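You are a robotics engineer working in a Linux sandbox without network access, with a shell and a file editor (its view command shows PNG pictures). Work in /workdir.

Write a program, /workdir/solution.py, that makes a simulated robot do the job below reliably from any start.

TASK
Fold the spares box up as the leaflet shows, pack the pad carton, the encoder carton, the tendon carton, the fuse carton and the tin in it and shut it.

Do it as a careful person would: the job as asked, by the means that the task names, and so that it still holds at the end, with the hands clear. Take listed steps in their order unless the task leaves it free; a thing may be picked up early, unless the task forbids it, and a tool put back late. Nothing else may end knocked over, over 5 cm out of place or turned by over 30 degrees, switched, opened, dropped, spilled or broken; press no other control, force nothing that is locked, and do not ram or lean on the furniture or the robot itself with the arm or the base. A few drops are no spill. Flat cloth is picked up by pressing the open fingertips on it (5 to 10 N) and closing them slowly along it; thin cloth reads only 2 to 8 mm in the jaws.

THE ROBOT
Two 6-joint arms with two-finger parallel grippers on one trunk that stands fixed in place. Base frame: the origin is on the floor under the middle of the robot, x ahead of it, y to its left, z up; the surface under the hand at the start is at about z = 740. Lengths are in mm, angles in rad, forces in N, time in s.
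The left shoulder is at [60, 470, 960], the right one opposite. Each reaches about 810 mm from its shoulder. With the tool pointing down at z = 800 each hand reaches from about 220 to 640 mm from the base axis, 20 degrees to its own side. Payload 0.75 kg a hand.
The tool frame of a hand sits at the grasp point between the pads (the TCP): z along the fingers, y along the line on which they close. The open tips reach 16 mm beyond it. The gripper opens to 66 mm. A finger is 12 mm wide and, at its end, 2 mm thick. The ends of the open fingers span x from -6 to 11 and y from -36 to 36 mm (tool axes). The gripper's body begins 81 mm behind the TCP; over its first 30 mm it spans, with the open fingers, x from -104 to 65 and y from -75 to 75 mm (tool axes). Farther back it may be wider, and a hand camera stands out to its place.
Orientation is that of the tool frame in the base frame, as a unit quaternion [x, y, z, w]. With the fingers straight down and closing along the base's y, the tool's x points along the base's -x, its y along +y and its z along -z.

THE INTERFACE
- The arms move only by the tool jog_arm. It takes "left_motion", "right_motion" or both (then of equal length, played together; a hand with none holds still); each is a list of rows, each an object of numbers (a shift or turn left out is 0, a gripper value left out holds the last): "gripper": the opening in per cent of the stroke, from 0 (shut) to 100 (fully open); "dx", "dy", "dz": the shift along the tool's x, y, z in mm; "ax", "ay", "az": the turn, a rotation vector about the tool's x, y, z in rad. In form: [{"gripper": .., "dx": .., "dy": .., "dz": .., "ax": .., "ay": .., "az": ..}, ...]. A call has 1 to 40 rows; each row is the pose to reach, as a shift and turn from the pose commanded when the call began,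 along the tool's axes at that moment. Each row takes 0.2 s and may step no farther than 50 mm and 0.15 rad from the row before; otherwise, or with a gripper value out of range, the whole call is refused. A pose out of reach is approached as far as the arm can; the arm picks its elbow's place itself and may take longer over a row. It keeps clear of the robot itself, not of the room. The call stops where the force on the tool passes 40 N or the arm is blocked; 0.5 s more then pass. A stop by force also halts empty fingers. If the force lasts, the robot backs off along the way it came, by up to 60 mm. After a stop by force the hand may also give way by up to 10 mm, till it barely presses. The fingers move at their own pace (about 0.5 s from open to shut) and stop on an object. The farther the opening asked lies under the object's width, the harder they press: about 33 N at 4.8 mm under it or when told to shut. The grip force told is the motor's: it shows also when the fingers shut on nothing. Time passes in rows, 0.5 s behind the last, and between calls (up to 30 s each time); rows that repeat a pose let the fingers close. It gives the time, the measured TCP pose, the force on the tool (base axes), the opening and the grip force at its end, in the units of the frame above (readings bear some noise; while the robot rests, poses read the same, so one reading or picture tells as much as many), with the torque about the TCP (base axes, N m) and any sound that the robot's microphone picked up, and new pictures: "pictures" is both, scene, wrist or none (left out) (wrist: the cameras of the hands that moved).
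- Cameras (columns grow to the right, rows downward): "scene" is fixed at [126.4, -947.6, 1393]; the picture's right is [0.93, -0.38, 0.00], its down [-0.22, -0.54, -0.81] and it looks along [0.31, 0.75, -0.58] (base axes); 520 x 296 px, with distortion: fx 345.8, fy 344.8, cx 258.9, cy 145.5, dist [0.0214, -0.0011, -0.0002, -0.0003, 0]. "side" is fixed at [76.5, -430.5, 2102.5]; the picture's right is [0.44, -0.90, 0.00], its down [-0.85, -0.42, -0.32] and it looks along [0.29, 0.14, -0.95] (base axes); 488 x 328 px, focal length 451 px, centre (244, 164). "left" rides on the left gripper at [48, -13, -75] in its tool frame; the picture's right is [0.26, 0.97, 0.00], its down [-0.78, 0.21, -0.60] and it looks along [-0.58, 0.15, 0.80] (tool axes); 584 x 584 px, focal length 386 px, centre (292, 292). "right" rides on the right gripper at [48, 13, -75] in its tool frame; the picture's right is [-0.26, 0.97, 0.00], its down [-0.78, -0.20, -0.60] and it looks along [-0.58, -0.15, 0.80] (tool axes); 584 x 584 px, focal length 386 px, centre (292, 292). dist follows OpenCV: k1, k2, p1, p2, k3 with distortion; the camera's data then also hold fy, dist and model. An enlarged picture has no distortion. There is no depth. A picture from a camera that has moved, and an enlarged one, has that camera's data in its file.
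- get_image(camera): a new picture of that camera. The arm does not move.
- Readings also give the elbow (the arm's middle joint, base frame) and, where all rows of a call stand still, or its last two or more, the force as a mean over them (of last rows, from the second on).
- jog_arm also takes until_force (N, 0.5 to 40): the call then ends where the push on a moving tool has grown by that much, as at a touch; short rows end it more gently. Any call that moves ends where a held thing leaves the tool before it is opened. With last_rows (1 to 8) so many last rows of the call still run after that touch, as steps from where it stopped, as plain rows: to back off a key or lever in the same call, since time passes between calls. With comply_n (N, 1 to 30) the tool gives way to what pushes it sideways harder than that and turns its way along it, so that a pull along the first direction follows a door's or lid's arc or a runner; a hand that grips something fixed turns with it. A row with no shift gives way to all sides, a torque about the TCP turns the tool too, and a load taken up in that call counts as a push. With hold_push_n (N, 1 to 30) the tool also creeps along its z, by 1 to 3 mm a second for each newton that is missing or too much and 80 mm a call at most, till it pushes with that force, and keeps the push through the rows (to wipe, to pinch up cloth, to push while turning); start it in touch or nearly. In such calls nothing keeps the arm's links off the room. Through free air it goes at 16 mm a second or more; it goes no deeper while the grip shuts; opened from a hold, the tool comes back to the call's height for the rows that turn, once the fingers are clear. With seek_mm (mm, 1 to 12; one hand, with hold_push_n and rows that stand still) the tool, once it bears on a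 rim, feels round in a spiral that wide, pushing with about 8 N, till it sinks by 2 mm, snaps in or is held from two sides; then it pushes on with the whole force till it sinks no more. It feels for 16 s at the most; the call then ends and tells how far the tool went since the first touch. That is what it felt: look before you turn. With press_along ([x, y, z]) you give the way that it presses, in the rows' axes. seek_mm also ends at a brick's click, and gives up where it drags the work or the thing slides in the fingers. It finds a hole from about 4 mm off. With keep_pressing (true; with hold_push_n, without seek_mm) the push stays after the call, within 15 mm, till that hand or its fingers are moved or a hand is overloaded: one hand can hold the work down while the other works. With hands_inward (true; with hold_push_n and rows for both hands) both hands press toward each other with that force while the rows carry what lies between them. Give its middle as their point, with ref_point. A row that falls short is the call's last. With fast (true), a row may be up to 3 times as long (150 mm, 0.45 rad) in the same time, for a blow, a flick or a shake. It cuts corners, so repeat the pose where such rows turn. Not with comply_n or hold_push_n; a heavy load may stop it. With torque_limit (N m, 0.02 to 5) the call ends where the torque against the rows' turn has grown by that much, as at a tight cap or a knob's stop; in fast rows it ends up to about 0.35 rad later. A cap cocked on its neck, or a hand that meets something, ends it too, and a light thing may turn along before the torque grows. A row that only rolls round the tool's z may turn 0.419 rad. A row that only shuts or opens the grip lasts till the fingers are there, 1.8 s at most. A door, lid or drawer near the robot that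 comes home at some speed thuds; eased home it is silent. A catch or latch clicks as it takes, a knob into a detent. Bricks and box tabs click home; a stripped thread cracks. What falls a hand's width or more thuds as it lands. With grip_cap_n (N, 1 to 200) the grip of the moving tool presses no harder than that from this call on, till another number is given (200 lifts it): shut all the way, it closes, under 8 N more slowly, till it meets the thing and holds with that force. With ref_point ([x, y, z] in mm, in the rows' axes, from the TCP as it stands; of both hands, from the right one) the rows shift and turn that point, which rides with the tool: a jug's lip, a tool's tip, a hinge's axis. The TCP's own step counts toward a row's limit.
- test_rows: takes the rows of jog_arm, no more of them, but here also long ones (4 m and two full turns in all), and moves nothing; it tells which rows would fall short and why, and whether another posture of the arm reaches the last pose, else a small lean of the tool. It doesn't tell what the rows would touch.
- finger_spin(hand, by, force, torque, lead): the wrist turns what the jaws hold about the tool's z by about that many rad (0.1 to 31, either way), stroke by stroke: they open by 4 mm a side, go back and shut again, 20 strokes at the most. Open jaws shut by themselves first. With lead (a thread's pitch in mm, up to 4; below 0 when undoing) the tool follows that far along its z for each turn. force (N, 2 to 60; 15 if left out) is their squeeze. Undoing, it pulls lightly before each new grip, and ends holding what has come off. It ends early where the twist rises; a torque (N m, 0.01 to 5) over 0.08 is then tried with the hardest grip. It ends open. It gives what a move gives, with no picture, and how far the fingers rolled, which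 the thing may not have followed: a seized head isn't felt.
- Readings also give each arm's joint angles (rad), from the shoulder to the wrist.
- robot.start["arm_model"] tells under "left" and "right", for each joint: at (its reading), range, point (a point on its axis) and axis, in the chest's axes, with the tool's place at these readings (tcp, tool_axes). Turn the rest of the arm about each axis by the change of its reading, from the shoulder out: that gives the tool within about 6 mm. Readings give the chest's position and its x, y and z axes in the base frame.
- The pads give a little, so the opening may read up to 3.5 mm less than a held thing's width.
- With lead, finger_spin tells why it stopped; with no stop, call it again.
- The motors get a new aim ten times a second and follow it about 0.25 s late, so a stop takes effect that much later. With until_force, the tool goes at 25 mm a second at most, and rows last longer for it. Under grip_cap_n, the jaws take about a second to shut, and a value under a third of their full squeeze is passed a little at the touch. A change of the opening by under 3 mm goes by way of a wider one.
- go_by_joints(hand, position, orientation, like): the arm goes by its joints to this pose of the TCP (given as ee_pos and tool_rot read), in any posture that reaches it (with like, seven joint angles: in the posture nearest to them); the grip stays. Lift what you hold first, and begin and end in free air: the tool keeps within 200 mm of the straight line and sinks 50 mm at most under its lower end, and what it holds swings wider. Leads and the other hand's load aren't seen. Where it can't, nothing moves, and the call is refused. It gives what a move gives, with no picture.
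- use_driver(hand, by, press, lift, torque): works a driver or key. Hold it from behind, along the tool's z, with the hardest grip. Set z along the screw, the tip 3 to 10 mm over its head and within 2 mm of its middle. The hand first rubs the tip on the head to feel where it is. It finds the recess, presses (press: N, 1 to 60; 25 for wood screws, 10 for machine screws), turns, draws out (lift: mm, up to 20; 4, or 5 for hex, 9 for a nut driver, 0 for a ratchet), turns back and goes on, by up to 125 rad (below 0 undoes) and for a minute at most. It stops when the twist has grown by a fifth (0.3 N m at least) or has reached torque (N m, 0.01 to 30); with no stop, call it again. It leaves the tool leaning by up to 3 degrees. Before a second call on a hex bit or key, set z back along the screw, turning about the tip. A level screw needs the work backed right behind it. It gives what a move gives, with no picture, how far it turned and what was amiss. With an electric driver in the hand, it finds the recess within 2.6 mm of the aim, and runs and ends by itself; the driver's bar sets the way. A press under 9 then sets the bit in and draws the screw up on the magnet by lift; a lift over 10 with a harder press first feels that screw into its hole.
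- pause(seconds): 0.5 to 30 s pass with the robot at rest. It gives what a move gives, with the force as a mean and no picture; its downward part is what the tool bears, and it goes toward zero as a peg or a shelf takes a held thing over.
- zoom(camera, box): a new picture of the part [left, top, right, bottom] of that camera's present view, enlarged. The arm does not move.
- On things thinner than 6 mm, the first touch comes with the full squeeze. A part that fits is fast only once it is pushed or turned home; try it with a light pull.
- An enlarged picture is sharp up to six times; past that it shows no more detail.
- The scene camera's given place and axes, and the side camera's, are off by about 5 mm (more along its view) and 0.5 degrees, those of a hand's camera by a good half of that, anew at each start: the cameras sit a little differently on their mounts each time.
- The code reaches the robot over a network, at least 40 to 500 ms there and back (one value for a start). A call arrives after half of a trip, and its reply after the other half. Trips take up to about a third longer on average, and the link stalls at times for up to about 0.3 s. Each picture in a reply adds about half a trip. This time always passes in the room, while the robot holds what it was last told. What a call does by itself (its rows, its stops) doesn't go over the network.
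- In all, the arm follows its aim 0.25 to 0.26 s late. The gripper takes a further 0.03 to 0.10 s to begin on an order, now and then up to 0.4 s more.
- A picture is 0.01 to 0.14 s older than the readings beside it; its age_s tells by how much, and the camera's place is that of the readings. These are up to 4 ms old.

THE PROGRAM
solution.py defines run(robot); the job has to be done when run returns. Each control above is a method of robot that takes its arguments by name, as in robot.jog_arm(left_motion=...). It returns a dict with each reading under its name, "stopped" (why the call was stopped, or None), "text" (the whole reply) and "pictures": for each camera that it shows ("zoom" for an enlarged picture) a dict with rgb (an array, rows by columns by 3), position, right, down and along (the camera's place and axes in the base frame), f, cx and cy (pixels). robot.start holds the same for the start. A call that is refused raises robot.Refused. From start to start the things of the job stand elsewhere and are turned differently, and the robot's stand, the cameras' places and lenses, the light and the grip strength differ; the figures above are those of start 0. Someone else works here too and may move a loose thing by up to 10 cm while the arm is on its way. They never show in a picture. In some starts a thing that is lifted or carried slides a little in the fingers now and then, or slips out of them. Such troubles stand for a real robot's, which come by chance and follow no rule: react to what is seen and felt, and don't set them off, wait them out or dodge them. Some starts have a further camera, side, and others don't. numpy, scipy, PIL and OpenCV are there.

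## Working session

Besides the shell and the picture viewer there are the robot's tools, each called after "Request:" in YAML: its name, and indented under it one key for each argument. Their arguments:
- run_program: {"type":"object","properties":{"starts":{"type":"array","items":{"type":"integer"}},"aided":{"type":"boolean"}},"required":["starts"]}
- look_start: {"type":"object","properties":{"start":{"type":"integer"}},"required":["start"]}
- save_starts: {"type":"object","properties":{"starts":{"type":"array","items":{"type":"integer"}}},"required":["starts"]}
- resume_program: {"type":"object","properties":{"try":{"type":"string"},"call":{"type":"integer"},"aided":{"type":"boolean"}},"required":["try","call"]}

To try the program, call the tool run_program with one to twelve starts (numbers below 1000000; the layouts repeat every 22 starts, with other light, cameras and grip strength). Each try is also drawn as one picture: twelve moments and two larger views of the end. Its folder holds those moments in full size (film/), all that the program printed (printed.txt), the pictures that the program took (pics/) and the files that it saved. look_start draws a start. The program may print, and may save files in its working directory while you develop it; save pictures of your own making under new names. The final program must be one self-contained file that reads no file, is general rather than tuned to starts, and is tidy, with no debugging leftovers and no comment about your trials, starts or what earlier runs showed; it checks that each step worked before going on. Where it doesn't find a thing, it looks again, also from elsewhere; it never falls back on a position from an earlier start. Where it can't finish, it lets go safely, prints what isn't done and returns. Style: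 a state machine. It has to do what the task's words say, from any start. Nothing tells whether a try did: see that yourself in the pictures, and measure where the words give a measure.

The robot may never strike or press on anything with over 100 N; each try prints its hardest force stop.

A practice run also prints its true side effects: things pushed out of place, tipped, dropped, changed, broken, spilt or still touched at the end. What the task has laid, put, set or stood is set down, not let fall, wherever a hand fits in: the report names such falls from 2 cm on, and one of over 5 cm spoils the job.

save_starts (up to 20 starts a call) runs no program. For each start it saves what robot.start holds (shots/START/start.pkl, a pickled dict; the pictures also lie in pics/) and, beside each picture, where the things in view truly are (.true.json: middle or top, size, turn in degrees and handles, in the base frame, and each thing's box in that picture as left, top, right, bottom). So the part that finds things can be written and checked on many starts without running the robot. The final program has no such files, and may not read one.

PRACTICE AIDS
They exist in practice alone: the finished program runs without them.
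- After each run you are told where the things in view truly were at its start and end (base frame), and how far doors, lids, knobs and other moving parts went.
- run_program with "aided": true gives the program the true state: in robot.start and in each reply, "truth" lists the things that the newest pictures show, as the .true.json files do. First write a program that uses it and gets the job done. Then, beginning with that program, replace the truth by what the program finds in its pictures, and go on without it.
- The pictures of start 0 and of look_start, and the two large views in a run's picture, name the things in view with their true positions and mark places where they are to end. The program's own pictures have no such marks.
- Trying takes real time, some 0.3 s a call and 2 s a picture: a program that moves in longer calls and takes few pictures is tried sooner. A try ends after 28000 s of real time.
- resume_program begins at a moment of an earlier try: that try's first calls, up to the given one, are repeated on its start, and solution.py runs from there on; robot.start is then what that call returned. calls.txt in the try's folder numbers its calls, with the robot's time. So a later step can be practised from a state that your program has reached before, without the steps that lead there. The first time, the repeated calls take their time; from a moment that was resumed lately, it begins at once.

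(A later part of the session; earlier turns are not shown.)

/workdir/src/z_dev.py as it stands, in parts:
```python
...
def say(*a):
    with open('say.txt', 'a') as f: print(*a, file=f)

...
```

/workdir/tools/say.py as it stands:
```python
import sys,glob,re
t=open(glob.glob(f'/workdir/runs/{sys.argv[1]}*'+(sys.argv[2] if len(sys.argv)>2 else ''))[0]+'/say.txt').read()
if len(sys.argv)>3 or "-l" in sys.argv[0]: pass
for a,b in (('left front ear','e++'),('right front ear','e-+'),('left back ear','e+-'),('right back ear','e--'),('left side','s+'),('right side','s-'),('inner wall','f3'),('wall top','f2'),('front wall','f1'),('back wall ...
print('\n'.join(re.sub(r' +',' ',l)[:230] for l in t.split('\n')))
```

Request:
run_program:
  starts: [0,14,4,2]
  aided: true

```text
start 0: the program ran to its end; ended at 456 s after 226 calls; force stops 0; side effects: none; picture: runs/067_start0/film.png
truly, at the start (base frame, mm): spares box middle [360.0, -265.0, 742.0], turned -152.0 degrees; pad carton middle [457.0, 20.0, 749.0], turned -128.0 degrees; spares box inside top [361.0, -267.0, 743.0], turned -152.0 degrees; encoder carton middle [557.0, -66.0, 750.0], turned 175.0 degrees; tendon carton middle [582.0, 55.0, 749.0], turned 145.0 degrees; fuse carton middle [351.0, 91.0, 749.0], turned -154.0 degrees; tin middle [485.0, -106.0, 749.0], turned 98.0 degrees; spares box left front ear middle [403.0, -116.0, 742.0], turned to -0.0 degrees (shut 90.0, open 0.0); spares box inner wall middle [281.0, -115.0, 742.0], turned to 0.0 degrees (shut 90.0, open 0.0); spares box wall top middle [295.0, -140.0, 742.0], turned to -0.0 degrees (shut 90.0, open 0.0); spares box front wall middle [308.0, -166.0, 742.0], turned to -0.0 degrees (shut 90.0, open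 0.0); spares box right side middle [265.0, -315.0, 742.0], turned to -0.0 degrees (shut 90.0, open 0.0); spares box back wall middle [412.0, -364.0, 742.0], turned to -0.1 degrees (shut 90.0, open 0.0); spares box left side middle [455.0, -215.0, 742.0], turned to -0.0 degrees (shut 90.0, open 0.0); spares box right back ear middle [317.0, -414.0, 742.0], turned to -0.0 degrees (shut 90.0, open 0.0); spares box right front ear middle [213.0, -215.0, 742.0], turned to -0.0 degrees (shut 90.0, open 0.0)
truly, at the end (base frame, mm): spares box middle [378.0, -253.0, 742.0], turned -151.0 degrees; pad carton middle [588.0, -195.0, 749.0], turned -106.0 degrees; spares box inside top [378.0, -255.0, 743.0], turned -151.0 degrees; encoder carton middle [646.0, -377.0, 750.0], turned 119.0 degrees; tendon carton middle [582.0, 55.0, 749.0], turned 145.0 degrees; fuse carton middle [526.0, 160.0, 749.0], turned -175.0 degrees; tin middle [602.0, -316.0, 749.0], turned 98.0 degrees; spares box inner wall middle [295.0, -105.0, 742.0], turned to 0.0 degrees (shut 90.0, open 0.0); spares box wall top middle [309.0, -130.0, 742.0], turned to 0.0 degrees (shut 90.0, open 0.0); spares box left front ear middle [416.0, -103.0, 742.0], turned to 0.3 degrees (shut 90.0, open 0.0); spares box front wall middle [323.0, -155.0, 742.0], turned to 0.1 degrees (shut 90.0, open 0.0); spares box right back ear middle [339.0, -403.0, 747.0], turned to 0.1 degrees (shut 90.0, open 0.0); spares box right side middle [285.0, -305.0, 747.0], turned to 12.0 degrees (shut 90.0, open 0.0); spares box back wall middle [432.0, -352.0, 741.0], turned to -0.0 degrees (shut 90.0, open 0.0); spares box right lid wing middle [401.0, -495.0, 742.0], turned to 0.8 degrees (shut 90.0, open 0.0); spares box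 right front ear middle [230.0, -207.0, 747.0], turned to 0.3 degrees (shut 90.0, open 0.0)
truly, parts that move: spares box left front ear turns from 90 (shut) to 0 (open) degrees: -0 at the start, -0 to 0.4 on the way, 0.3 at the end; spares box inner wall turns from 90 (shut) to 0 (open) degrees: 0 at the start, 0 to 0 on the way, 0 at the end; spares box wall top turns from 90 (shut) to 0 (open) degrees: -0 at the start, -0 to -0 on the way, 0 at the end; spares box front wall turns from 90 (shut) to 0 (open) degrees: -0 at the start, -0 to 0.2 on the way, 0.1 at the end; spares box right side turns from 90 (shut) to 0 (open) degrees: -0 at the start, -0 to 22.6 on the way, 12 at the end; spares box back wall turns from 90 (shut) to 0 (open) degrees: -0.1 at the start, -0.1 to 0.5 on the way, -0 at the end; spares box left side turns from 90 (shut) to 0 (open) degrees: -0 at the start, -0 to 0.3 on the way, 0.3 at the end; spares box right back ear turns from 90 (shut) to 0 (open) degrees: -0 at the start, -0 to 0.1 on the way, 0.1 at the end
Trouble with the side walls: the right hand has not got the card.
Trouble with the side walls: the right hand has not got the card.
Trouble with the side walls: the right hand has not got the card.

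start 14: the program ran to its end; ended at 588 s after 317 calls; force stops 0; side effects: none; picture: runs/067_start14/film.png
truly, at the start (base frame, mm): spares box middle [352.0, -164.0, 741.0], turned -176.0 degrees; pad carton middle [352.0, 107.0, 749.0], turned 105.0 degrees; spares box inside top [352.0, -166.0, 743.0], turned -176.0 degrees; encoder carton middle [333.0, 206.0, 750.0], turned 29.0 degrees; tendon carton middle [562.0, 183.0, 749.0], turned -138.0 degrees; fuse carton middle [433.0, 133.0, 749.0], turned 119.0 degrees; tin middle [636.0, 120.0, 749.0], turned 178.0 degrees; spares box right side middle [245.0, -172.0, 741.0], turned to -0.0 degrees (shut 90.0, open 0.0); spares box front wall middle [343.0, -52.0, 741.0], turned to -0.0 degrees (shut 90.0, open 0.0); spares box right front ear middle [237.0, -60.0, 741.0], turned to -0.0 degrees (shut 90.0, open 0.0); spares box wall top middle [341.0, -23.0, 741.0], turned to -0.0 degrees (shut 90.0, open 0.0); spares box back wall middle [361.0, -276.0, 741.0], turned to -0.0 degrees (shut 90.0, open 0.0); spares box left side middle [459.0, -155.0, 741.0], turned to -0.0 degrees (shut 90.0, open 0.0); spares box inner wall middle [339.0, 5.0, 741.0], turned to -0.0 degrees (shut 90.0, open 0.0); spares box right back ear middle [254.0, -284.0, 741.0], turned to 0.0 degrees (shut 90.0, open 0.0); spares box left front ear middle [450.0, -43.0, 741.0], turned to -0.0 degrees (shut 90.0, open 0.0)
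truly, at the end (base frame, mm): spares box middle [355.0, -40.0, 742.0], turned -179.0 degrees; pad carton middle [450.0, 230.0, 749.0], turned 102.0 degrees; spares box inside top [355.0, -41.0, 743.0], turned -179.0 degrees; encoder carton middle [359.0, 249.0, 750.0], turned 9.0 degrees; tendon carton middle [562.0, 183.0, 749.0], turned -138.0 degrees; fuse carton middle [526.0, 249.0, 749.0], turned 131.0 degrees; tin middle [636.0, 120.0, 749.0], turned 178.0 degrees; spares box left back ear middle [413.0, -124.0, 771.0], turned to 85.6 degrees (shut 90.0, open 0.0); spares box right back ear middle [298.0, -126.0, 772.0], turned to 85.9 degrees (shut 90.0, open 0.0); spares box back wall middle [357.0, -152.0, 741.0], turned to -0.0 degrees (shut 90.0, open 0.0); spares box left front ear middle [409.0, 47.0, 771.0], turned to 85.3 degrees (shut 90.0, open 0.0); spares box right front ear middle [296.0, 45.0, 772.0], turned to 86.2 degrees (shut 90.0, open 0.0); spares box lid middle [359.0, -259.0, 741.0], turned to 0.0 degrees (shut 90.0, open 0.0); spares box front wall middle [353.0, 73.0, 742.0], turned to 0.0 degrees (shut 90.0, open 0.0); spares box wall top middle [352.0, 102.0, 742.0], turned to 0.7 degrees (shut 90.0, open 0.0); spares box left side middle [439.0, -38.0, 767.0], turned to 82.4 degrees (shut 90.0, open 0.0)
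truly, parts that move: spares box right side turns from 90 (shut) to 0 (open) degrees: -0 at the start, -0 to 139.1 on the way, 80 at the end; spares box front wall turns from 90 (shut) to 0 (open) degrees: -0 at the start, -0.1 to 0.5 on the way, 0 at the end; spares box right front ear turns from 90 (shut) to 0 (open) degrees: -0 at the start, -9.3 to 150.4 on the way, 86.2 at the end; spares box wall top turns from 90 (shut) to 0 (open) degrees: -0 at the start, -0 to 0.7 on the way, 0.7 at the end; spares box back wall turns from 90 (shut) to 0 (open) degrees: -0 at the start, -0.9 to 1.5 on the way, -0 at the end; spares box left side turns from 90 (shut) to 0 (open) degrees: -0 at the start, -0 to 140.8 on the way, 82.4 at the end; spares box inner wall turns from 90 (shut) to 0 (open) degrees: -0 at the start, -0 to -0 on the way, 0 at the end; spares box right back ear turns from 90 (shut) to 0 (open) degrees: 0 at the start, -9.2 to 150.6 on the way, 85.9 at the end
Trouble with the side walls: the right hand has not got the card.
Trouble with the side walls: the right hand has not got the card.

start 4: the program ran to its end; ended at 295 s after 140 calls; force stops 0; side effects: none; picture: runs/067_start4/film.png
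truly, at the start (base frame, mm): spares box middle [492.0, -37.0, 741.0], turned -173.0 degrees; pad carton middle [297.0, 30.0, 749.0], turned -177.0 degrees; spares box inside top [493.0, -38.0, 743.0], turned -173.0 degrees; encoder carton middle [364.0, 302.0, 750.0], turned -13.0 degrees; tendon carton middle [441.0, 218.0, 749.0], turned -11.0 degrees; fuse carton middle [581.0, 275.0, 749.0], turned 168.0 degrees; tin middle [582.0, 161.0, 749.0], turned 108.0 degrees; spares box inner wall middle [472.0, 132.0, 741.0], turned to -0.0 degrees (shut 90.0, open 0.0); spares box right side middle [386.0, -50.0, 741.0], turned to -0.0 degrees (shut 90.0, open 0.0); spares box right front ear middle [373.0, 62.0, 741.0], turned to -0.0 degrees (shut 90.0, open 0.0); spares box wall top middle [475.0, 103.0, 741.0], turned to -0.0 degrees (shut 90.0, open 0.0); spares box front wall middle [479.0, 75.0, 741.0], turned to -0.0 degrees (shut 90.0, open 0.0); spares box right back ear middle [400.0, -161.0, 741.0], turned to 0.0 degrees (shut 90.0, open 0.0); spares box left front ear middle [585.0, 88.0, 741.0], turned to -0.0 degrees (shut 90.0, open 0.0); spares box back wall middle [506.0, -148.0, 741.0], turned to -0.0 degrees (shut 90.0, open 0.0); spares box right lid wing middle [423.0, -269.0, 741.0], turned to 0.0 degrees (shut 90.0, open 0.0)
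truly, at the end (base frame, mm): spares box middle [488.0, -33.0, 742.0], turned -169.0 degrees; pad carton middle [470.0, 304.0, 749.0], turned 180.0 degrees; spares box inside top [488.0, -34.0, 743.0], turned -169.0 degrees; encoder carton middle [364.0, 302.0, 750.0], turned -13.0 degrees; tendon carton middle [441.0, 218.0, 749.0], turned -11.0 degrees; fuse carton middle [581.0, 275.0, 749.0], turned 168.0 degrees; tin middle [582.0, 161.0, 749.0], turned 108.0 degrees; spares box left front ear middle [570.0, 99.0, 742.0], turned to 0.4 degrees (shut 90.0, open 0.0); spares box inner wall middle [454.0, 134.0, 742.0], turned to -0.0 degrees (shut 90.0, open 0.0); spares box wall top middle [460.0, 106.0, 742.0], turned to -0.0 degrees (shut 90.0, open 0.0); spares box front wall middle [466.0, 77.0, 742.0], turned to 0.4 degrees (shut 90.0, open 0.0); spares box left side middle [593.0, -12.0, 742.0], turned to 0.1 degrees (shut 90.0, open 0.0); spares box right front ear middle [362.0, 57.0, 748.0], turned to -0.0 degrees (shut 90.0, open 0.0); leaflet middle [775.0, 20.0, 873.0], turned -79.0 degrees; spares box right side middle [384.0, -54.0, 748.0], turned to 15.2 degrees (shut 90.0, open 0.0); spares box right lid wing middle [437.0, -270.0, 742.0], turned to 1.1 degrees (shut 90.0, open 0.0)
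truly, parts that move: spares box inner wall turns from 90 (shut) to 0 (open) degrees: -0 at the start, -0 to -0 on the way, -0 at the end; spares box right side turns from 90 (shut) to 0 (open) degrees: -0 at the start, -0 to 42.5 on the way, 15.2 at the end; spares box right front ear turns from 90 (shut) to 0 (open) degrees: -0 at the start, -0 to -0 on the way, -0 at the end; spares box wall top turns from 90 (shut) to 0 (open) degrees: -0 at the start, -0 to -0 on the way, -0 at the end; spares box front wall turns from 90 (shut) to 0 (open) degrees: -0 at the start, -0 to 0.5 on the way, 0.4 at the end; spares box right back ear turns from 90 (shut) to 0 (open) degrees: 0 at the start, 0 to 0.1 on the way, 0.1 at the end; spares box left front ear turns from 90 (shut) to 0 (open) degrees: -0 at the start, -0 to 0.4 on the way, 0.4 at the end; spares box back wall turns from 90 (shut) to 0 (open) degrees: -0 at the start, -0 to 2 on the way, -0 at the end
Trouble with the side walls: the right hand has not got the card.
Trouble with the side walls: the right hand has not got the card.
Trouble with the side walls: the right hand has not got the card.

start 2: the program ran to its end; ended at 311 s after 163 calls; force stops 0; side effects: none; picture: runs/067_start2/film.png
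truly, at the start (base frame, mm): spares box middle [433.0, -151.0, 741.0], turned 176.0 degrees; pad carton middle [326.0, 60.0, 749.0], turned 157.0 degrees; spares box inside top [433.0, -153.0, 743.0], turned 176.0 degrees; encoder carton middle [505.0, 153.0, 750.0], turned 67.0 degrees; tendon carton middle [325.0, 253.0, 749.0], turned 34.0 degrees; fuse carton middle [578.0, 156.0, 749.0], turned -41.0 degrees; tin middle [371.0, 163.0, 749.0], turned -116.0 degrees; spares box right side middle [326.0, -143.0, 741.0], turned to -0.0 degrees (shut 90.0, open 0.0); spares box right front ear middle [335.0, -31.0, 741.0], turned to -0.0 degrees (shut 90.0, open 0.0); spares box front wall middle [441.0, -39.0, 741.0], turned to -0.0 degrees (shut 90.0, open 0.0); spares box right back ear middle [318.0, -255.0, 741.0], turned to 0.0 degrees (shut 90.0, open 0.0); spares box wall top middle [444.0, -11.0, 741.0], turned to -0.0 degrees (shut 90.0, open 0.0); spares box inner wall middle [446.0, 18.0, 741.0], turned to -0.0 degrees (shut 90.0, open 0.0); spares box back wall middle [424.0, -263.0, 741.0], turned to -0.0 degrees (shut 90.0, open 0.0); spares box left side middle [540.0, -160.0, 741.0], turned to -0.0 degrees (shut 90.0, open 0.0); spares box left front ear middle [548.0, -47.0, 741.0], turned to -0.0 degrees (shut 90.0, open 0.0)
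truly, at the end (base frame, mm): spares box middle [428.0, -145.0, 741.0], turned -180.0 degrees; pad carton middle [445.0, 232.0, 749.0], turned 156.0 degrees; spares box inside top [428.0, -147.0, 743.0], turned -180.0 degrees; encoder carton middle [544.0, 257.0, 750.0], turned 60.0 degrees; tendon carton middle [325.0, 253.0, 749.0], turned 34.0 degrees; fuse carton middle [578.0, 156.0, 749.0], turned -41.0 degrees; tin middle [371.0, 163.0, 749.0], turned -116.0 degrees; spares box inner wall middle [428.0, 24.0, 742.0], turned to -0.0 degrees (shut 90.0, open 0.0); spares box wall top middle [428.0, -4.0, 742.0], turned to -0.0 degrees (shut 90.0, open 0.0); spares box front wall middle [428.0, -33.0, 742.0], turned to 0.2 degrees (shut 90.0, open 0.0); spares box left front ear middle [535.0, -33.0, 742.0], turned to 0.3 degrees (shut 90.0, open 0.0); spares box right front ear middle [322.0, -33.0, 748.0], turned to -0.0 degrees (shut 90.0, open 0.0); spares box right lid wing middle [332.0, -368.0, 742.0], turned to 1.1 degrees (shut 90.0, open 0.0); spares box left side middle [535.0, -145.0, 742.0], turned to 0.2 degrees (shut 90.0, open 0.0); spares box lid middle [429.0, -365.0, 741.0], turned to 0.0 degrees (shut 90.0, open 0.0); spares box lid flap middle [429.0, -467.0, 741.0], turned to 0.0 degrees (shut 90.0, open 0.0)
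truly, parts that move: spares box right side turns from 90 (shut) to 0 (open) degrees: -0 at the start, -0 to 20.9 on the way, 15.7 at the end; spares box right front ear turns from 90 (shut) to 0 (open) degrees: -0 at the start, -0 to -0 on the way, -0 at the end; spares box front wall turns from 90 (shut) to 0 (open) degrees: -0 at the start, -0 to 0.7 on the way, 0.2 at the end; spares box right back ear turns from 90 (shut) to 0 (open) degrees: 0 at the start, 0 to 0.1 on the way, 0.1 at the end; spares box wall top turns from 90 (shut) to 0 (open) degrees: -0 at the start, -0 to -0 on the way, -0 at the end; spares box inner wall turns from 90 (shut) to 0 (open) degrees: -0 at the start, -0 to -0 on the way, -0 at the end; spares box back wall turns from 90 (shut) to 0 (open) degrees: -0 at the start, -0 to 1.9 on the way, -0 at the end; spares box left side turns from 90 (shut) to 0 (open) degrees: -0 at the start, -0 to 0.2 on the way, 0.2 at the end
Trouble with the side walls: the right hand has not got the card.
Trouble with the side walls: the right hand has not got the card.
Trouble with the side walls: the right hand has not got the card.
```

```bash
cd /workdir; cat > tools/s.sh <<'E'
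#!/bin/bash
# s.sh RUN START [from-call] [to-call]
awk -v a=${3:-0} -v b=${4:-99999} '{ n=($1 ~ /^[0-9]+$/)?$1:(($2 ~ /^[0-9]+$/)?$2:n); if (n>=a && n<=b) print }' /workdir/runs/$1*_start$2/say.txt | grep -v "sight.* off [0-9] " | sed 's/  */ /g; s/mis=\[0\] //; s/fold_//; s/\[ /[/g; s/ \]/]/g' | cut -c1-${W:-170}
E
chmod +x tools/s.sh; tools/s.sh 067 14 30
```

```text
 30 look l box [356. -163.3 4.4] err [4. 0.7 0.4] 
31 t=64 sides transfer l pad carton lean 0 [450. 235. 1.8] False
51 t=86 sides transfer l fuse carton lean 0 [525. 250. 2.3] False
 53 sight fuse carton [436. 135.4 119.6] base 0.0 off 10 err [3. 2.4] 1
70 t=104 sides transfer l encoder carton lean 0 [360. 250. 1.5] False
 72 sight encoder carton [333.8 206.6 28.9] base 0.0 off 80 err [0.8 0.6] -0
72 t=107 sides transfer l encoder carton lean 0 [360. 250. 0.2] False
87 t=121 sides tip_up [('side', -1), ('side', 1)]
 stance r s+ 0 3 44
 90 look r box [356.2 -165.8 4.4] err [4.2 -1.8 0.4] 
 98 look r box [353.5 -164.4 3.7] err [4.5 0.6 -0.3] s+=10
98 t=146 sides tip_up [('side', 1)]
 stance r s+ 0 3 44
 100 look r box [353.8 -166.5 3.9] err [4.8 -1.5 -0.1] s+=10
 109 look r box [345.3 -167.3 3.6] err [3.3 -0.3 -0.4] s+=25
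109 t=170 sides stand ('side', 1) 135
 stance r s+ 0 3 135
 111 look r box [345.6 -167.8 3.5] err [3.6 -0.8 -0.5] s+=26
 TROUBLE 114 stand the right hand has not got the card
114 t=179 sides withdraw
117 t=187 sides survey
 123 look srl mis=[0, 0, 90] box [339.8 -162.9 1.9] err [3.8 0.1 -0.1] s+=19
123 t=198 sides stand ('side', 1) 135
 stance r s+ 0 3 135
 126 look r box [339.9 -164.7 1.9] err [3.9 -1.7 -0.1] s+=19
 TROUBLE 129 stand the right hand has not got the card
129 t=217 sides withdraw
132 t=224 sides survey
 138 look srl mis=[0, 0, 0] box [345.7 -160.8 2.] err [4.7 0.2 -0.] s+=15
138 t=232 sides tip_up [('side', 1)]
 stance r s+ 0 3 44
 141 look r box [345.9 -161.9 1.6] err [4.9 -0.9 -0.4] s+=15
 151 look r mis=[360] box [335.7 -164.9 1.5] err [3.7 -1.9 -0.5] s+=30
151 t=260 sides stand ('side', 1) 135
 stance r s+ 0 3 135
 153 look r box [336. -166.1 1.6] err [4. -3.1 -0.4] s+=31
 165 look r mis=[1233] box [340.8 -163. 2.] err [3.8 0. 0.] s+=76
165 t=287 sides slide [385. -42. 0.]
 stance r s+ -18 3 1
 167 look r box [340.4 -165.4 1.9] err [3.4 -2.4 -0.1] s+=77
 178 look r box [384.5 -43.5 -0.3] err [3.5 -3.5 -0.3] s+=78
178 t=303 sides tip_up [('side', -1)]
 stance r s- -18 0 44
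 180 look r mis=[108] box [385.2 -44.8 -0.] err [4.2 -4.8 -0.] s+=78
 191 look r box [385.1 -41.9 0.] err [3.1 0.1 0.] s+=78 s-=12(10)
191 t=326 sides tip_up [('side', -1)]
 stance r s- -18 0 44
 193 look r mis=[90] box [386.4 -45.3 0.1] err [4.4 -3.3 0.1] s+=78 s-=10
 203 look r box [396.2 -41.1 -0.6] err [3.2 -0.1 0.4] s+=78(76) s-=16
203 t=349 sides tip_up [('side', -1)]
 stance r s- -18 0 44
 205 look r box [397.4 -44.5 -0.5] err [4.4 -3.5 0.5] s+=78(76) s-=15
 213 look r box [406.5 -43.4 -1.2] err [3.5 -2.4 -0.2] s+=78(76) s-=31
213 t=370 sides stand ('side', -1) 135
 stance r s- -18 0 125
 215 look r box [406.9 -43.6 -1.4] err [3.9 -2.6 -0.4] s+=79(76) s-=31
 227 look r box [405.4 -39.1 -0.9] err [1.4 -2.1 0.1] s+=79(76) s-=72(70)
227 t=395 sides slide [360. -42. 0.]
 stance r s- 0 0 1
 229 look r box [406.7 -39.3 -1.3] err [2.7 -2.3 -0.3] s+=79(76) s-=72(70)
 237 look r box [359.5 -40.6 0.4] err [3.5 -1.6 0.4] s+=79(76) s-=70
237 t=410 sides overfold ('side', -1) 148
 stance r s- -18 0 
 239 look r box [359.9 -41.7 0.3] err [3.9 -2.7 0.3] s+=80(76) s-=71
 247 look r box [361.3 -39.6 0.4] err [4.3 0.4 -0.6] s+=78(76) s-=79
247 t=431 sides overfold ('side', 1) 148
 stance r s+ -18 3 
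 249 look r box [362.2 -42.1 0.4] err [5.2 -2.1 -0.6] s+=78(76) s-=79
 256 look r box [358.5 -42.8 0.5] err [3.5 -1.8 -0.5] s+=84~5(82) s-=79
 257 look r box [357.8 -43.9 0.6] err [2.8 -2.9 -0.4] s+=83~4 s-=79
 259 look r box [357.8 -40.4 0.5] err [2.8 0.6 -0.5] s+=83 s-=79
259 t=454 ears hold left 122 20 7
263 t=465 ears fold_ear right ('ear', 1, -1)
 265 look r box [358.5 -40.5 0.7] err [3.5 0.5 -0.3] s+=82 s-=79
 274 look r box [357.2 -40.3 0.7] err [3.2 -0.3 -0.3] s+=84(82) e+-=86 s-=80
274 t=490 ears fold_ear right ('ear', -1, -1)
 276 look r box [357.9 -40.1 0.5] err [3.9 -0.1 -0.5] s+=84 e+-=86 s-=79
 285 look r box [360.3 -39.5 0.4] err [5.3 -0.5 -0.6] s+=84(82) e+-=86 s-=83 e--=87
287 t=518 ears hold right -122 20 7
293 t=534 ears fold_ear left ('ear', 1, 1)
 295 look l box [359.5 -36.8 0.5] err [3.5 2.2 -0.5] s+=83 e+-=86 s-=83 e--=87
 304 look l box [359.5 -36.4 0.6] err [3.5 2.6 -0.4] s+=84 e++=88 e+-=86 s-=83(80) e--=87
304 t=557 ears fold_ear left ('ear', -1, 1)
 306 look l box [357.8 -39.6 0.4] err [1.8 -0.6 -0.6] s+=84 e++=88 e+-=86 s-=81 e--=87
 315 look l mis=[72] box [359.8 -38.2 1.3] err [4.8 -0.2 0.3] s+=83 e++=88(85) e+-=86 s-=84 e-+=86 e--=87
END 317 front t=588 real=868 cpu=39 box [359.8 -38.2 1.3] err [4.8 1.8 0.3] s+=83 e++=88(85) e+-=86 s-=84 e-+=86 e--=87
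```

```bash
cd /workdir && for s in 2 4; do echo == $s; tools/s.sh 067 $s 30; done; echo == 0;  tools/s.sh 067 0 95 170
```

```text
== 2
 31 look l box [435.4 -147.4 -4.] err [2.4 3.6 0.] 
32 t=76 sides transfer l pad carton lean 0 [450. 235. 2.7] False
47 t=96 sides transfer l encoder carton lean 0 [540. 265. 1.] False
67 t=116 sides tip_up [('side', -1), ('side', 1)]
 stance r s- 0 0 44
 70 look r box [435.8 -148.3 -4.] err [2.8 2.7 0.] 
 80 look r box [428.9 -147.4 -3.5] err [1.9 3.6 0.5] s-=3
80 t=143 sides tip_up [('side', -1), ('side', 1)]
 stance r s- 0 0 44
 82 look r box [429.2 -149.4 -3.5] err [2.2 1.6 0.5] s-=3
 92 look r box [433.8 -149.1 -4.] err [2.8 3.9 1.] s-=19
92 t=166 sides stand ('side', -1) 135
 stance r s- -18 0 135
 94 look r box [434.7 -149.7 -4.] err [3.7 3.3 1.] s-=19
 TROUBLE 99 stand the right hand has not got the card
99 t=177 sides withdraw
102 t=184 sides survey
 108 look srl mis=[0, 0, 0] box [429.7 -147.5 -2.7] err [2.7 3.5 0.3] s-=14
108 t=194 sides tip_up [('side', -1)]
 stance r s- 0 0 44
 111 look r box [429.6 -148.4 -2.8] err [2.6 2.6 0.2] s-=14
 122 look r box [437.5 -146.8 -3.3] err [3.5 3.2 0.7] s-=19
122 t=223 sides stand ('side', -1) 135
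 stance r s- -18 0 135
 124 look r box [436.9 -147.6 -3.5] err [2.9 2.4 0.5] s-=19
 TROUBLE 127 stand the right hand has not got the card
127 t=233 sides withdraw
130 t=240 sides survey
 136 look srl mis=[0, 0, 0] box [428.4 -142.9 -1.3] err [3.4 3.1 0.7] s-=14
136 t=254 sides tip_up [('side', -1)]
 stance r s- 0 0 44
 139 look r box [428.4 -143.8 -1.1] err [3.4 2.2 0.9] s-=14
 149 look r box [439.1 -144.6 -1.6] err [2.1 4.4 0.4] s-=19(21)
149 t=281 sides stand ('side', -1) 135
 stance r s- -18 0 135
 151 look r box [440.1 -145.8 -1.4] err [3.1 3.2 0.6] s-=19(21)
 TROUBLE 154 stand the right hand has not got the card
154 t=290 sides withdraw
157 t=297 sides survey
 163 look srl mis=[0, 108, 126] box [430.9 -140.6 0.7] err [2.9 4.4 0.7] s-=14
END 163 sides t=311 real=421 cpu=28 box [430.9 -140.6 0.7] err [2.9 4.4 0.7] s-=14
== 4
 31 look l box [493. -31.5 7.4] err [1. 5.5 0.4] 
32 t=82 sides transfer l pad carton lean 0 [465. 310. 0.] False
49 t=106 sides tip_up [('side', -1), ('side', 1)]
 stance r s- -36 3 26
 52 look r box [492.6 -31.1 7.4] err [0.6 5.9 0.4] 
 63 look r box [491.8 -31.5 7.3] err [-0.2 4.5 0.3] s-=11
63 t=131 sides tip_up [('side', -1)]
 stance r s- -36 3 26
 65 look r box [492.4 -31.3 7.4] err [0.4 4.7 0.4] s-=11
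 74 look r box [496.2 -29.8 7.1] err [0.2 5.2 0.1] s-=17
74 t=153 sides stand ('side', -1) 135
 stance r s- -18 0 105
 76 look r box [495.3 -28.9 7.3] err [-0.7 6.1 0.3] s-=17
 TROUBLE 79 stand the right hand has not got the card
79 t=166 sides withdraw
82 t=173 sides survey
 88 look srl mis=[315, 0, 0] box [491. -29.4 9.2] err [0. 5.6 0.2] s-=13
88 t=183 sides tip_up [('side', -1)]
 stance r s- -36 3 26
 91 look r box [490.7 -30.2 9.1] err [-0.3 4.8 0.1] s-=13
 101 look r mis=[252] box [493.8 -29.4 8.9] err [-0.2 5.6 0.9] s-=20
101 t=209 sides stand ('side', -1) 135
 stance r s- -18 0 105
 103 look r box [494. -29.2 8.8] err [-0. 5.8 0.8] s-=20
 TROUBLE 106 stand the right hand has not got the card
106 t=221 sides withdraw
109 t=228 sides survey
 115 look srl mis=[360, 0, 0] box [491. -28.4 10.2] err [1. 5.6 0.2] s-=14
115 t=240 sides tip_up [('side', -1)]
 stance r s- -36 0 23
 118 look r box [490.3 -27.9 10.4] err [0.3 6.1 0.4] s-=14
 126 look r box [491.4 -28.2 10.3] err [0.4 5.8 0.3] s-=18(20)
126 t=267 sides stand ('side', -1) 135
 stance r s- -18 0 105
 128 look r box [491.3 -28. 10.2] err [0.3 6. 0.2] s-=18
 TROUBLE 131 stand the right hand has not got the card
131 t=277 sides withdraw
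134 t=286 sides survey
 140 look srl mis=[306, 0, 0] box [487.6 -26.8 11.7] err [-0.4 6.2 0.7] s-=15
END 140 sides t=295 real=390 cpu=26 box [487.6 -26.8 11.7] err [-0.4 6.2 0.7] s-=15
== 0
105 t=190 sides tip_up [('side', -1), ('side', 1)]
 stance r s- -18 0 44
 107 look r box [360.2 -267.5 27.4] err [0.2 -2.5 -0.6] 
 118 look r box [362.3 -265.9 27.4] err [-0.7 -1.9 -0.6] s-=7(9)
118 t=215 sides tip_up [('side', -1)]
 stance r s- 0 0 44
 120 look r box [362. -265.9 27.3] err [-1. -1.9 -0.7] s-=8
 129 look r box [371.8 -261.9 27.2] err [-0.2 -1.9 0.2] s-=14
129 t=238 sides tip_up [('side', -1)]
 stance r s- 18 0 44
 131 look r mis=[144] box [371. -261.5 27.1] err [-1. -1.5 0.1] s-=15
 139 look r box [378.3 -259. 27.2] err [-0.7 -2. 0.2] s-=23
139 t=262 sides stand ('side', -1) 135
 stance r s- 18 0 135
 141 look r mis=[234] box [378.5 -258.2 27.1] err [-0.5 -1.2 0.1] s-=23
 TROUBLE 145 stand the right hand has not got the card
145 t=274 sides withdraw
148 t=283 sides survey
 154 look srl mis=[36, 0, 0] box [371.5 -260.5 27.9] err [-0.5 -2.5 -0.1] s-=11(13)
154 t=298 sides tip_up [('side', -1)]
 stance r s- 18 0 44
 157 look r mis=[54] box [371.1 -259.4 28.1] err [-0.9 -1.4 0.1] s-=11(13)
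 166 look r box [378.2 -256.4 27.8] err [-0.8 -1.4 -0.2] s-=18
166 t=328 sides transfer r encoder carton lean 20 [645. -380. -1.] False
```

```bash
cd /workdir && grep -n "def pinch" -A42 old/ex/lib1.py | cut -c1-260; grep -n "def wall" -A16 old/ex/lib1.py | cut -c1-220; grep -n "def stand" -A30 old/ex/lib1.py | cut -c1-260
```

```text
31:def pinch(g,arm,name,W,station,roll,phi,top,a=11,F=15,cap=12,final=None,bias=2,hold=0):
32-    C=crease(g,name,station); w=g.world
33-    def S(t,o,cmd=None,f=F,z=0,b=0):
34-        return (hand(C,-a,2.5+z+2*max(0,sind(t)),t,roll,o/2),o if cmd is None else cmd,-Z*f-C[:3,1]*b,carry(C,(0,-a,2.5)))
35-    reach=a+W*cosd(phi)+0.087*W*sind(phi); op=min(66,reach+4); t0=-3.2 if phi<4 else 0
36-    g.fly(arm,arm.solve(S(0,op,z=75)[0]),op); w.loosen(3); sync(g); g.observe([g.view(arm)]); C=crease(g,name,station)
37-    g.move(arm,[S(t0,op,z=10)[0]]); g.settle(arm,1.5,2)
38-    g.follow(arm,[S(t0,op,z=z,f=f) for z,f in ((6,0),(3,0),(1,0),(0,F/3),(0,F*2/3))])
39-    g.follow(arm,[S(t0,o,op-9) for o in (op-2,op-4,op-4)],grip_cap_n=cap); tell(g,arm,'shut')
40-    e=arm.width; a=e/2-(np.linalg.inv(C)@arm.pose)[1,3]; h=max(0,W*sind(phi)-2)
41-    def width(t):
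42-        f=np.linspace(0,150,151); E=np.c_[a+W*cosd(f),W*sind(f)]; ww=np.sqrt(np.maximum((E**2).sum(1)-h*h,1)); th=np.degrees(np.arctan2(E[:,1],E[:,0])-np.arctan2(h,ww))
43-        return np.interp(t,th,ww)
44-    ts=np.r_[t0+np.cumsum([0.5,0.5,0.7,1,1.5,2]),np.arange(t0+9,top,3.),top]
45-    low=width(top)-width(0)+e-6
46-    for part in np.array_split(ts,2):
47-        g.follow(arm,[S(t,width(t)-width(0)+e,low,f=F*np.interp(t,[5,30],[1,0.4]),b=bias) for t in part]); tell(g,arm,'%.0f'%part[-1])
48-    if final is not None:
49-        g.follow(arm,[S(top,o) for o in np.r_[np.arange(arm.width-4,final+3,-4),final,final]]); tell(g,arm,'final')
50-    if hold: g.call('pause',seconds=hold); tell(g,arm,'held')
51-    o=arm.width; o2=min(66,o+(8 if phi<20 else 25))
52-    g.follow(arm,[S(top,o,o+4,f=F/3),S(top,o,o+4,f=F/6,z=1),S(top,o+4,o+4,f=0,z=3),S(top,o2,z=8,f=0),S(top*0.8,o2,z=20,f=0)])
53-    g.move(arm,[S(top/2,66,z=55)[0],S(0,66,z=75)[0]],opening=66,grip_cap_n=200); tell(g,arm,'up')
54-    return now(g,name)
55-
56-def stand(g,arm,name,W,station,roll,phi,top,hold=0):
57-    """grasp a partly raised panel, letting it stand up in the jaws, and fold it over to top"""
58-    w=g.world; C=crease(g,name,station); h=W*sind(phi)-2; edge=W*cosd(phi)+1.25*sind(phi)
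59-    over=lambda z: hand(C,edge+6,z,0,roll,-33)
60-    g.fly(arm,arm.solve(over(80)),66); w.loosen(3); sync(g); g.observe([g.view(arm)]); C=crease(g,name,station)
61-    g.move(arm,[over(14)]); g.move(arm,[over(4)],speed=30)
62-    steps=[]
63-    for f in np.r_[phi,phi,np.arange(phi+2,50,4),55,62,70,80,90]:
64-        o=h/np.tan(np.radians(min(f,89.9)))+2.5/sind(f)-0.087*h*(f<80); zt=W*sind(f)-h+2.5; yb=W*cosd(f)+1.25
65-        steps.append((hand(C,yb,zt,0,roll,-max(o,2.5)/2),o if f<80 else 0))
66-    k=len(steps)//2
67-    g.follow(arm,steps[:k],grip_cap_n=200); g.follow(arm,steps[k:]+steps[-1:]); tell(g,arm,'raised')
68-    r=W-h; H=lambda f,z=0: hand(C,r*cosd(f),1.25+r*sind(f)+z,f-90,roll)
69-    for t in np.linspace(90,top,3)[1:]:
70-        g.move(arm,[H(f) for f in np.linspace(t-(top-90)/2,t,5)],free=False,spin=0.35)
71-    for k in range(int(np.ceil(hold/30))): g.call('pause',seconds=min(hold,30))
72-    tell(g,arm,'held')
73-    g.move(arm,[H(f) for f in np.linspace(top,85,8)],free=False,spin=0.5)
107:def wall(g,arm,n,W,station,roll,a=11,top=135):
108-    phi=now(g,n)
109-    for k in range(4):
110-        if phi>18: break
111-        phi=pinch(g,arm,n,W,station,roll,phi,44,a=a,F=15 if phi<4 else 11,cap=12 if phi<4 else 10,hold=3)
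112-    return stand(g,arm,n,W,station,roll,phi,top,hold=3)
113-
114-def over(g,arm,name,W,station,roll,phi,top,a=None,r=24,F=6,hold=3):
115-    """one finger pins the parent, the other pushes the raised panel over"""
116-    w=g.world; C=crease(g,name,station); a=a or W-5
117-    def S(t,o,f=F,z=0,b=0):
118-        return (hand(C,-a,2.5+z+2*max(0,sind(t)),t,roll,o/2),o,-Z*(f+b),carry(C,(0,-a+o*cosd(t)*b/(f+b+1e-6),2.5)))
119-    def state(f,t):
120-        d=vec(cosd(f),sind(f)); n=vec(sind(f),-cosd(f)); root=vec(a,-1.25-2*sind(t))+1.25*n; c=vec(cosd(t),sind(t)); up=vec(-sind(t),cosd(t))
121-        edge=root+W*d; k=-(root@up)/(d@up) if d@up>0.05 else W
122-        return max(edge@c-0.087*max(0,edge@up),(root+np.clip(k,0,W)*d)@c)
123-    def tilt(f):
56:def stand(g,arm,name,W,station,roll,phi,top,hold=0):
57-    """grasp a partly raised panel, letting it stand up in the jaws, and fold it over to top"""
58-    w=g.world; C=crease(g,name,station); h=W*sind(phi)-2; edge=W*cosd(phi)+1.25*sind(phi)
59-    over=lambda z: hand(C,edge+6,z,0,roll,-33)
60-    g.fly(arm,arm.solve(over(80)),66); w.loosen(3); sync(g); g.observe([g.view(arm)]); C=crease(g,name,station)
61-    g.move(arm,[over(14)]); g.move(arm,[over(4)],speed=30)
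62-    steps=[]
63-    for f in np.r_[phi,phi,np.arange(phi+2,50,4),55,62,70,80,90]:
64-        o=h/np.tan(np.radians(min(f,89.9)))+2.5/sind(f)-0.087*h*(f<80); zt=W*sind(f)-h+2.5; yb=W*cosd(f)+1.25
65-        steps.append((hand(C,yb,zt,0,roll,-max(o,2.5)/2),o if f<80 else 0))
66-    k=len(steps)//2
67-    g.follow(arm,steps[:k],grip_cap_n=200); g.follow(arm,steps[k:]+steps[-1:]); tell(g,arm,'raised')
68-    r=W-h; H=lambda f,z=0: hand(C,r*cosd(f),1.25+r*sind(f)+z,f-90,roll)
69-    for t in np.linspace(90,top,3)[1:]:
70-        g.move(arm,[H(f) for f in np.linspace(t-(top-90)/2,t,5)],free=False,spin=0.35)
71-    for k in range(int(np.ceil(hold/30))): g.call('pause',seconds=min(hold,30))
72-    tell(g,arm,'held')
73-    g.move(arm,[H(f) for f in np.linspace(top,85,8)],free=False,spin=0.5)
74-    g.grip(arm,55); g.move(arm,[shifted(H(90),Z*55)]); tell(g,arm,'free')
75-    return now(g,name)
76-
77-def relook(g,arm,d=8):
78-    g.world.loosen(d); v=g.view(arm); sync(g); m=g.observe([v]); say('   look',m,(g.world.x[:3]-truebox(g))*[1,1,57])
79-
80-def shift(g,arm,name,roll,target,station=0):
81-    w=g.world; C=crease(g,name,station); phi=now(g,name); y=45*cosd(phi)
82-    g.fly(arm,arm.solve(hand(C,y,85,0,roll)),50); relook(g,arm); C=crease(g,name,station)
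83-    g.move(arm,[hand(C,y,14,0,roll)],speed=70); g.follow(arm,[(hand(C,y*k,14,0,roll),o) for k,o in ((1,30),(.7,15),(.3,0),(0,0),(0,0))]); tell(g,arm,'got')
84-    w.x[:3]=target; C=crease(g,name,station); g.move(arm,[hand(C,0,15,0,roll)],speed=60,spin=0.2); g.settle(arm,2,2); tell(g,arm,'moved')
85-    g.grip(arm,55); g.move(arm,[hand(C,0,85,0,roll)]); relook(g,arm)
86-
```

```bash
cd /workdir && python3 tools/say.py 051 | grep -v "^ *$" | cut -c1-170 | head -50
```

```text
('wing', -1) 0
 look 20 24 [ 4. 1. -0.5]
334 shut at [ -95.4 -235.5 2.3] d [-4.1 -0.5 1.4] r [-0.1 0.1 0.3] w=55.4 g=6.7 F=28 | f2=78.8 f3=100.3 f1=89.6 e++=89.6 e-+=89.6 s+=88.9 | box [401,-27,742] -178.0
335 15 at [ -93.8 -235.3 10.5] d [ 0.5 -0.3 0.5] r [ 0.1 -0.6 0.3] w=54.1 g=10.7 F=25 | w-=23.0 f2=78.7 f3=100.3 f1=89.6 e++=89.6 e-+=89.6 s+=88.9 | box [401,-27,742] -17
336 44 at [ -85.7 -235.3 19.9] d [ 0.8 -0.3 -2.2] r [-0.4 -0.4 0.2] w=43.8 g=0.0 F=13 | w-=21.6 f2=78.7 f3=100.3 f1=89.6 e++=89.6 e-+=89.6 s+=88.9 | box [406,-23,742] -17
337 held at [ -85.8 -235.2 20.1] d [ 0.8 -0.2 -2.1] r [-0.4 -0.3 0.2] w=44.0 g=0.1 F=12 | w-=21.6 f2=78.7 f3=100.3 f1=89.6 e++=89.6 e-+=89.6 s+=88.9 | box [406,-23,742] -
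339 up at [-102. -233.6 78.2] d [-1.3 1.4 0.7] r [0.1 0.1 0.3] w=66.1 g=0.1 F=11 | f2=78.7 f3=100.3 w-=21.3 f1=89.6 e++=89.6 e-+=89.6 s+=88.9 s-=88.9 | box [406,-23,742] 
345 raised at [ -77.3 -233.1 31. ] d [-0.9 1.9 -1.4] r [0. 0.1 0.2] w=6.7 g=13.4 F=9 | w-=64.7 f2=78.7 f3=100.3 f1=89.6 e++=89.6 s-=88.9 s+=88.9 | box [420,-20,742] -176.
348 held at [ -59.6 -233.5 28.7] d [1.9 1.5 1.6] r [ 0. -0.4 -0.4] w=1.7 g=31.3 F=8 | w-=118.7 f2=78.7 f3=100.3 f1=89.6 e++=89.6 s-=88.9 | box [411,-23,742] -176.0
351 free at [ -75.7 -232.3 87.8] d [0.7 2.7 1.7] r [-0.1 -0.6 0.1] w=55.3 g=0.1 F=7 | f2=78.7 w-=63.9 f3=100.3 f1=89.6 e++=89.6 s+=88.9 s-=88.9 | box [406,-24,741] -176.0
== snap 351 stood t=614.7
 look 147 150 [4.4 1. 0.1]
355 down t0=5 need 59 at [ -71.5 -235.9 6.8] d [-1. -0.9 1.2] r [-0.1 -0.3 -0.4] w=65.3 g=0.0 F=24 | w-=63.8 f2=78.7 f3=100.3 f1=89.6 e++=89.6 e-+=89.6 | box [406,-24,742
356 109 at [ -58.9 -236. 11.4] d [-4. -1. 1.2] r [-0.3 -0.1 0.3] w=37.2 g=0.0 F=25 | w-=109.4 f2=78.7 f3=100.3 f1=89.6 e++=89.6 e-+=89.6 | box [404,-25,742] -176.0
357 162 t=18 o=19 at [ -51.7 -236.3 7.2] d [-4.9 -1.3 1. ] r [-0.5 0.5 0.1] w=19.1 g=0.0 F=29 | w-=160.1 f2=78.7 f3=100.3 f1=89.6 e++=89.6 e-+=89.6 | box [404,-25,742] -1
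359 up at [ -69.1 -234.4 84.1] d [ 1.3 0.6 -1.4] r [ 0.1 -0.4 0.1] w=65.4 g=0.1 F=7 | f2=78.7 w-=89.0 f3=100.4 f1=89.6 e-+=89.6 e++=89.6 s-=88.9 s+=88.9 | box [409,-23,74
== snap 359 over t=630.9
('wing', 1) 3.141592653589793
 look 122 174 [4.5 2.6 0.2]
368 shut at [ 93.1 -237. 3.5] d [ 1.8 -2. 2.6] r [-0. -0.8 0.2] w=55.0 g=6.5 F=24 | w+=1.3 f2=78.7 f3=100.4 f1=89.6 e++=89.6 flap=0.6 s-=88.9 s+=88.9 | box [409,-23,742] 
369 15 at [ 91.1 -237.1 11.3] d [-0.9 -2.1 1.3] r [0.1 0.5 0.2] w=51.4 g=11.5 F=25 | w+=22.3 f2=78.7 f3=100.4 f1=89.6 e++=89.6 flap=0.6 s-=88.9 s+=88.9 | box [410,-23,742
370 44 at [ 82.3 -237.6 21. ] d [-1.8 -2.6 -0.7] r [-0.2 0.3 -0.2] w=44.0 g=0.0 F=14 | w+=22.6 f2=78.7 f3=100.4 f1=89.6 e++=89.6 flap=0.6 s-=88.9 s+=88.9 | box [408,-22,7
371 held at [ 82.1 -237.6 21. ] d [-2. -2.6 -0.7] r [-0.2 0.3 -0.1] w=43.6 g=0.1 F=13 | w+=22.6 f2=78.7 f3=100.4 f1=89.6 e++=89.6 flap=0.6 s-=88.9 s+=88.9 | box [408,-22,
373 up at [ 98. -236.4 80. ] d [-0.6 -1.4 2.5] r [ 0.2 -0.2 -0.1] w=66.0 g=0.2 F=13 | f2=78.7 w+=22.6 f3=100.4 f1=89.6 e++=89.6 s+=88.9 s-=88.9 flap=0.6 | box [407,-22,74
379 raised at [ 76.5 -235.8 32.5] d [ 0.1 -0.8 1.1] r [ 0.1 -0. 0. ] w=2.2 g=30.7 F=14 | w+=87.0 f2=78.7 f3=100.4 f1=89.6 e++=89.6 flap=0.6 s+=88.8 s-=88.9 | box [405,-23
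382 held at [ 60.8 -236. 29.1] d [-1.2 -1. 2.8] r [0.1 0.1 0.3] w=2.1 g=31.0 F=9 | w+=118.5 f2=78.6 f3=100.4 f1=89.6 e++=89.6 flap=0.6 w-=88.8 | box [405,-23,742] -176.0
385 free at [ 76.2 -235.8 84.7] d [-0.2 -0.8 -0.5] r [-0.1 0.1 0.2] w=54.5 g=0.1 F=16 | f2=78.6 w+=67.5 f3=100.4 f1=89.6 e++=89.6 s+=88.8 s-=88.8 flap=0.6 | box [407,-23,
== snap 385 stood t=678.4
 look 140 181 [3.7 2.3 0.2]
389 down t0=9 need 59 at [ 69.1 -238.8 9.7] d [-1.1 -3.8 1.7] r [-0.2 0.1 0.2] w=65.5 g=0.0 F=19 | w+=67.5 f2=78.6 f3=100.4 f1=89.6 e++=89.6 flap=0.6 s+=88.8 | box [407,-
390 111 at [ 56.3 -238.7 12.3] d [ 1.8 -3.7 1.7] r [-0.1 0.1 -0.5] w=36.7 g=1.0 F=17 | w+=113.6 f2=78.6 f3=100.4 f1=89.6 flap=0.6 e++=89.6 w-=88.8 | box [409,-23,742] -17
391 162 t=18 o=19 at [ 47. -238.7 7.9] d [ 0.2 -3.7 1.7] r [-0.2 -0.1 0.1] w=18.0 g=0.0 F=19 | w+=164.8 f2=78.6 f3=100.4 f1=89.6 flap=0.6 e++=89.6 w-=88.8 | box [408,-23,
393 up at [ 68.5 -235.5 89.8] d [-1.7 -0.5 1.9] r [ 0.1 -0. 0.1] w=65.8 g=0.0 F=7 | f2=78.6 w+=93.0 f3=100.4 f1=89.6 e++=89.6 s+=88.8 s-=88.8 flap=0.7 | box [404,-23,742]
== snap 393 over t=694.6
flap 3.141592653589793
 look 55 56 [ 5.7 1.4 -0.1]
401 shut at [ 2.6 -322.4 3.1] d [ 2.6 -6.7 2.2] r [-0.3 -0.4 0. ] w=52.9 g=2.3 F=29 | flap=0.7 f2=78.6 f3=100.4 f1=89.6 w+=93.0 w-=88.8 s+=88.8 s-=88.8 | box [405,-25,742
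402 15 at [ 1.6 -322.2 10.6] d [ 1.6 -0.7 0.9] r [ 0.8 -0.6 -0. ] w=48.6 g=9.5 F=19 | flap=20.9 f2=78.6 f3=100.4 f1=89.6 w+=93.0 w-=88.8 s+=88.8 s-=88.8 | box [405,-28,74
403 44 at [ -0.8 -316.8 20.8] d [-0.8 -2.4 -0.9] r [-0.1 0.8 -0. ] w=43.9 g=0.1 F=18 | flap=14.6 f2=78.6 f3=100.4 f1=89.6 w+=93.0 w-=88.8 s+=88.8 s-=88.8 | box [404,-20,7
404 held at [ -0.8 -316.7 20.9] d [-0.8 -2.3 -0.8] r [-0.1 0.8 -0. ] w=44.0 g=0.1 F=17 | flap=14.6 f2=78.6 f3=100.4 f1=89.6 w+=93.0 w-=88.7 s+=88.8 s-=88.8 | box [404,-20
406 up at [ -0.2 -331.6 78.1] d [-0.2 -2.6 0.6] r [-0.1 -0.2 0.1] w=65.9 g=0.0 F=12 | f2=78.6 flap=16.1 f3=100.4 f1=89.6 s+=88.8 s-=88.8 w+=93.0 w-=88.7 | box [404,-18,74
411 shut at [ -0.3 -314.9 4.2] d [-0.3 0.6 1.7] r [ 0.3 -0.1 0.6] w=53.9 g=8.4 F=25 | flap=16.2 f2=78.6 f3=100.4 f1=89.6 w+=93.0 w-=88.7 s+=88.8 s-=88.8 | box [404,-18,74
412 18 at [ -0.8 -312.3 12.5] d [-0.8 0.4 1.3] r [ 0.6 -0. 0.6] w=51.3 g=7.8 F=20 | flap=40.1 f2=78.6 f3=100.5 f1=89.6 w+=93.0 w-=88.7 s+=88.8 s-=88.8 | box [404,-18,741]
413 44 at [ 0.6 -304.4 19. ] d [ 0.6 0.4 -1.1] r [ 0.8 0.3 -0.2] w=39.1 g=2.1 F=17 | flap=55.4 f2=78.6 f3=100.5 f1=89.6 w+=93.0 w-=88.7 s+=88.8 s-=88.8 | box [404,-7,742]
414 held at [ 0.7 -304.2 18.7] d [ 0.7 0.6 -1.5] r [ 0.4 0.3 -0.2] w=39.2 g=0.1 F=14 | flap=27.0 f2=78.6 f3=100.5 f1=89.6 w+=93.0 w-=88.7 s+=88.8 s-=88.8 | box [404,-6,74
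416 up at [ -0. -322.3 78.1] d [-0. -1.3 0.6] r [-0.1 -0. 0.3] w=66.0 g=0.1 F=13 | f2=78.6 flap=27.0 f3=100.5 f1=89.6 s+=88.8 s-=88.8 w+=93.0 w-=88.7 | box [403,-6,741] -
422 raised at [ 0.7 -301.4 30.9] d [ 0.7 -0.1 2.9] r [ 0. -0.1 0.1] w=7.0 g=5.7 F=8 | flap=68.1 f2=78.6 f3=100.5 lid=1.7 f1=89.6 w+=93.0 w-=88.7 s+=88.8 s-=88.8 | box [40
425 held at [ 2.1 -285.5 26.8] d [2.1 3.1 3.5] r [ 0.4 -0.5 0.5] w=6.2 g=3.2 F=11 | flap=103.1 f2=78.6 f3=100.5 w+=93.0 f1=89.6 w-=88.7 s+=88.8 s-=88.8 | box [403,5,742] 
428 free at [ 2.1 -300.2 84.7] d [2.1 1.1 2.9] r [ 0.2 -0.3 0.3] w=55.6 g=0.0 F=7 | f2=78.5 flap=60.2 f3=100.5 f1=89.6 w+=93.0 s+=88.8 w-=88.7 s-=88.8 | box [403,-7,742] 
== snap 428 stood t=753.9
```

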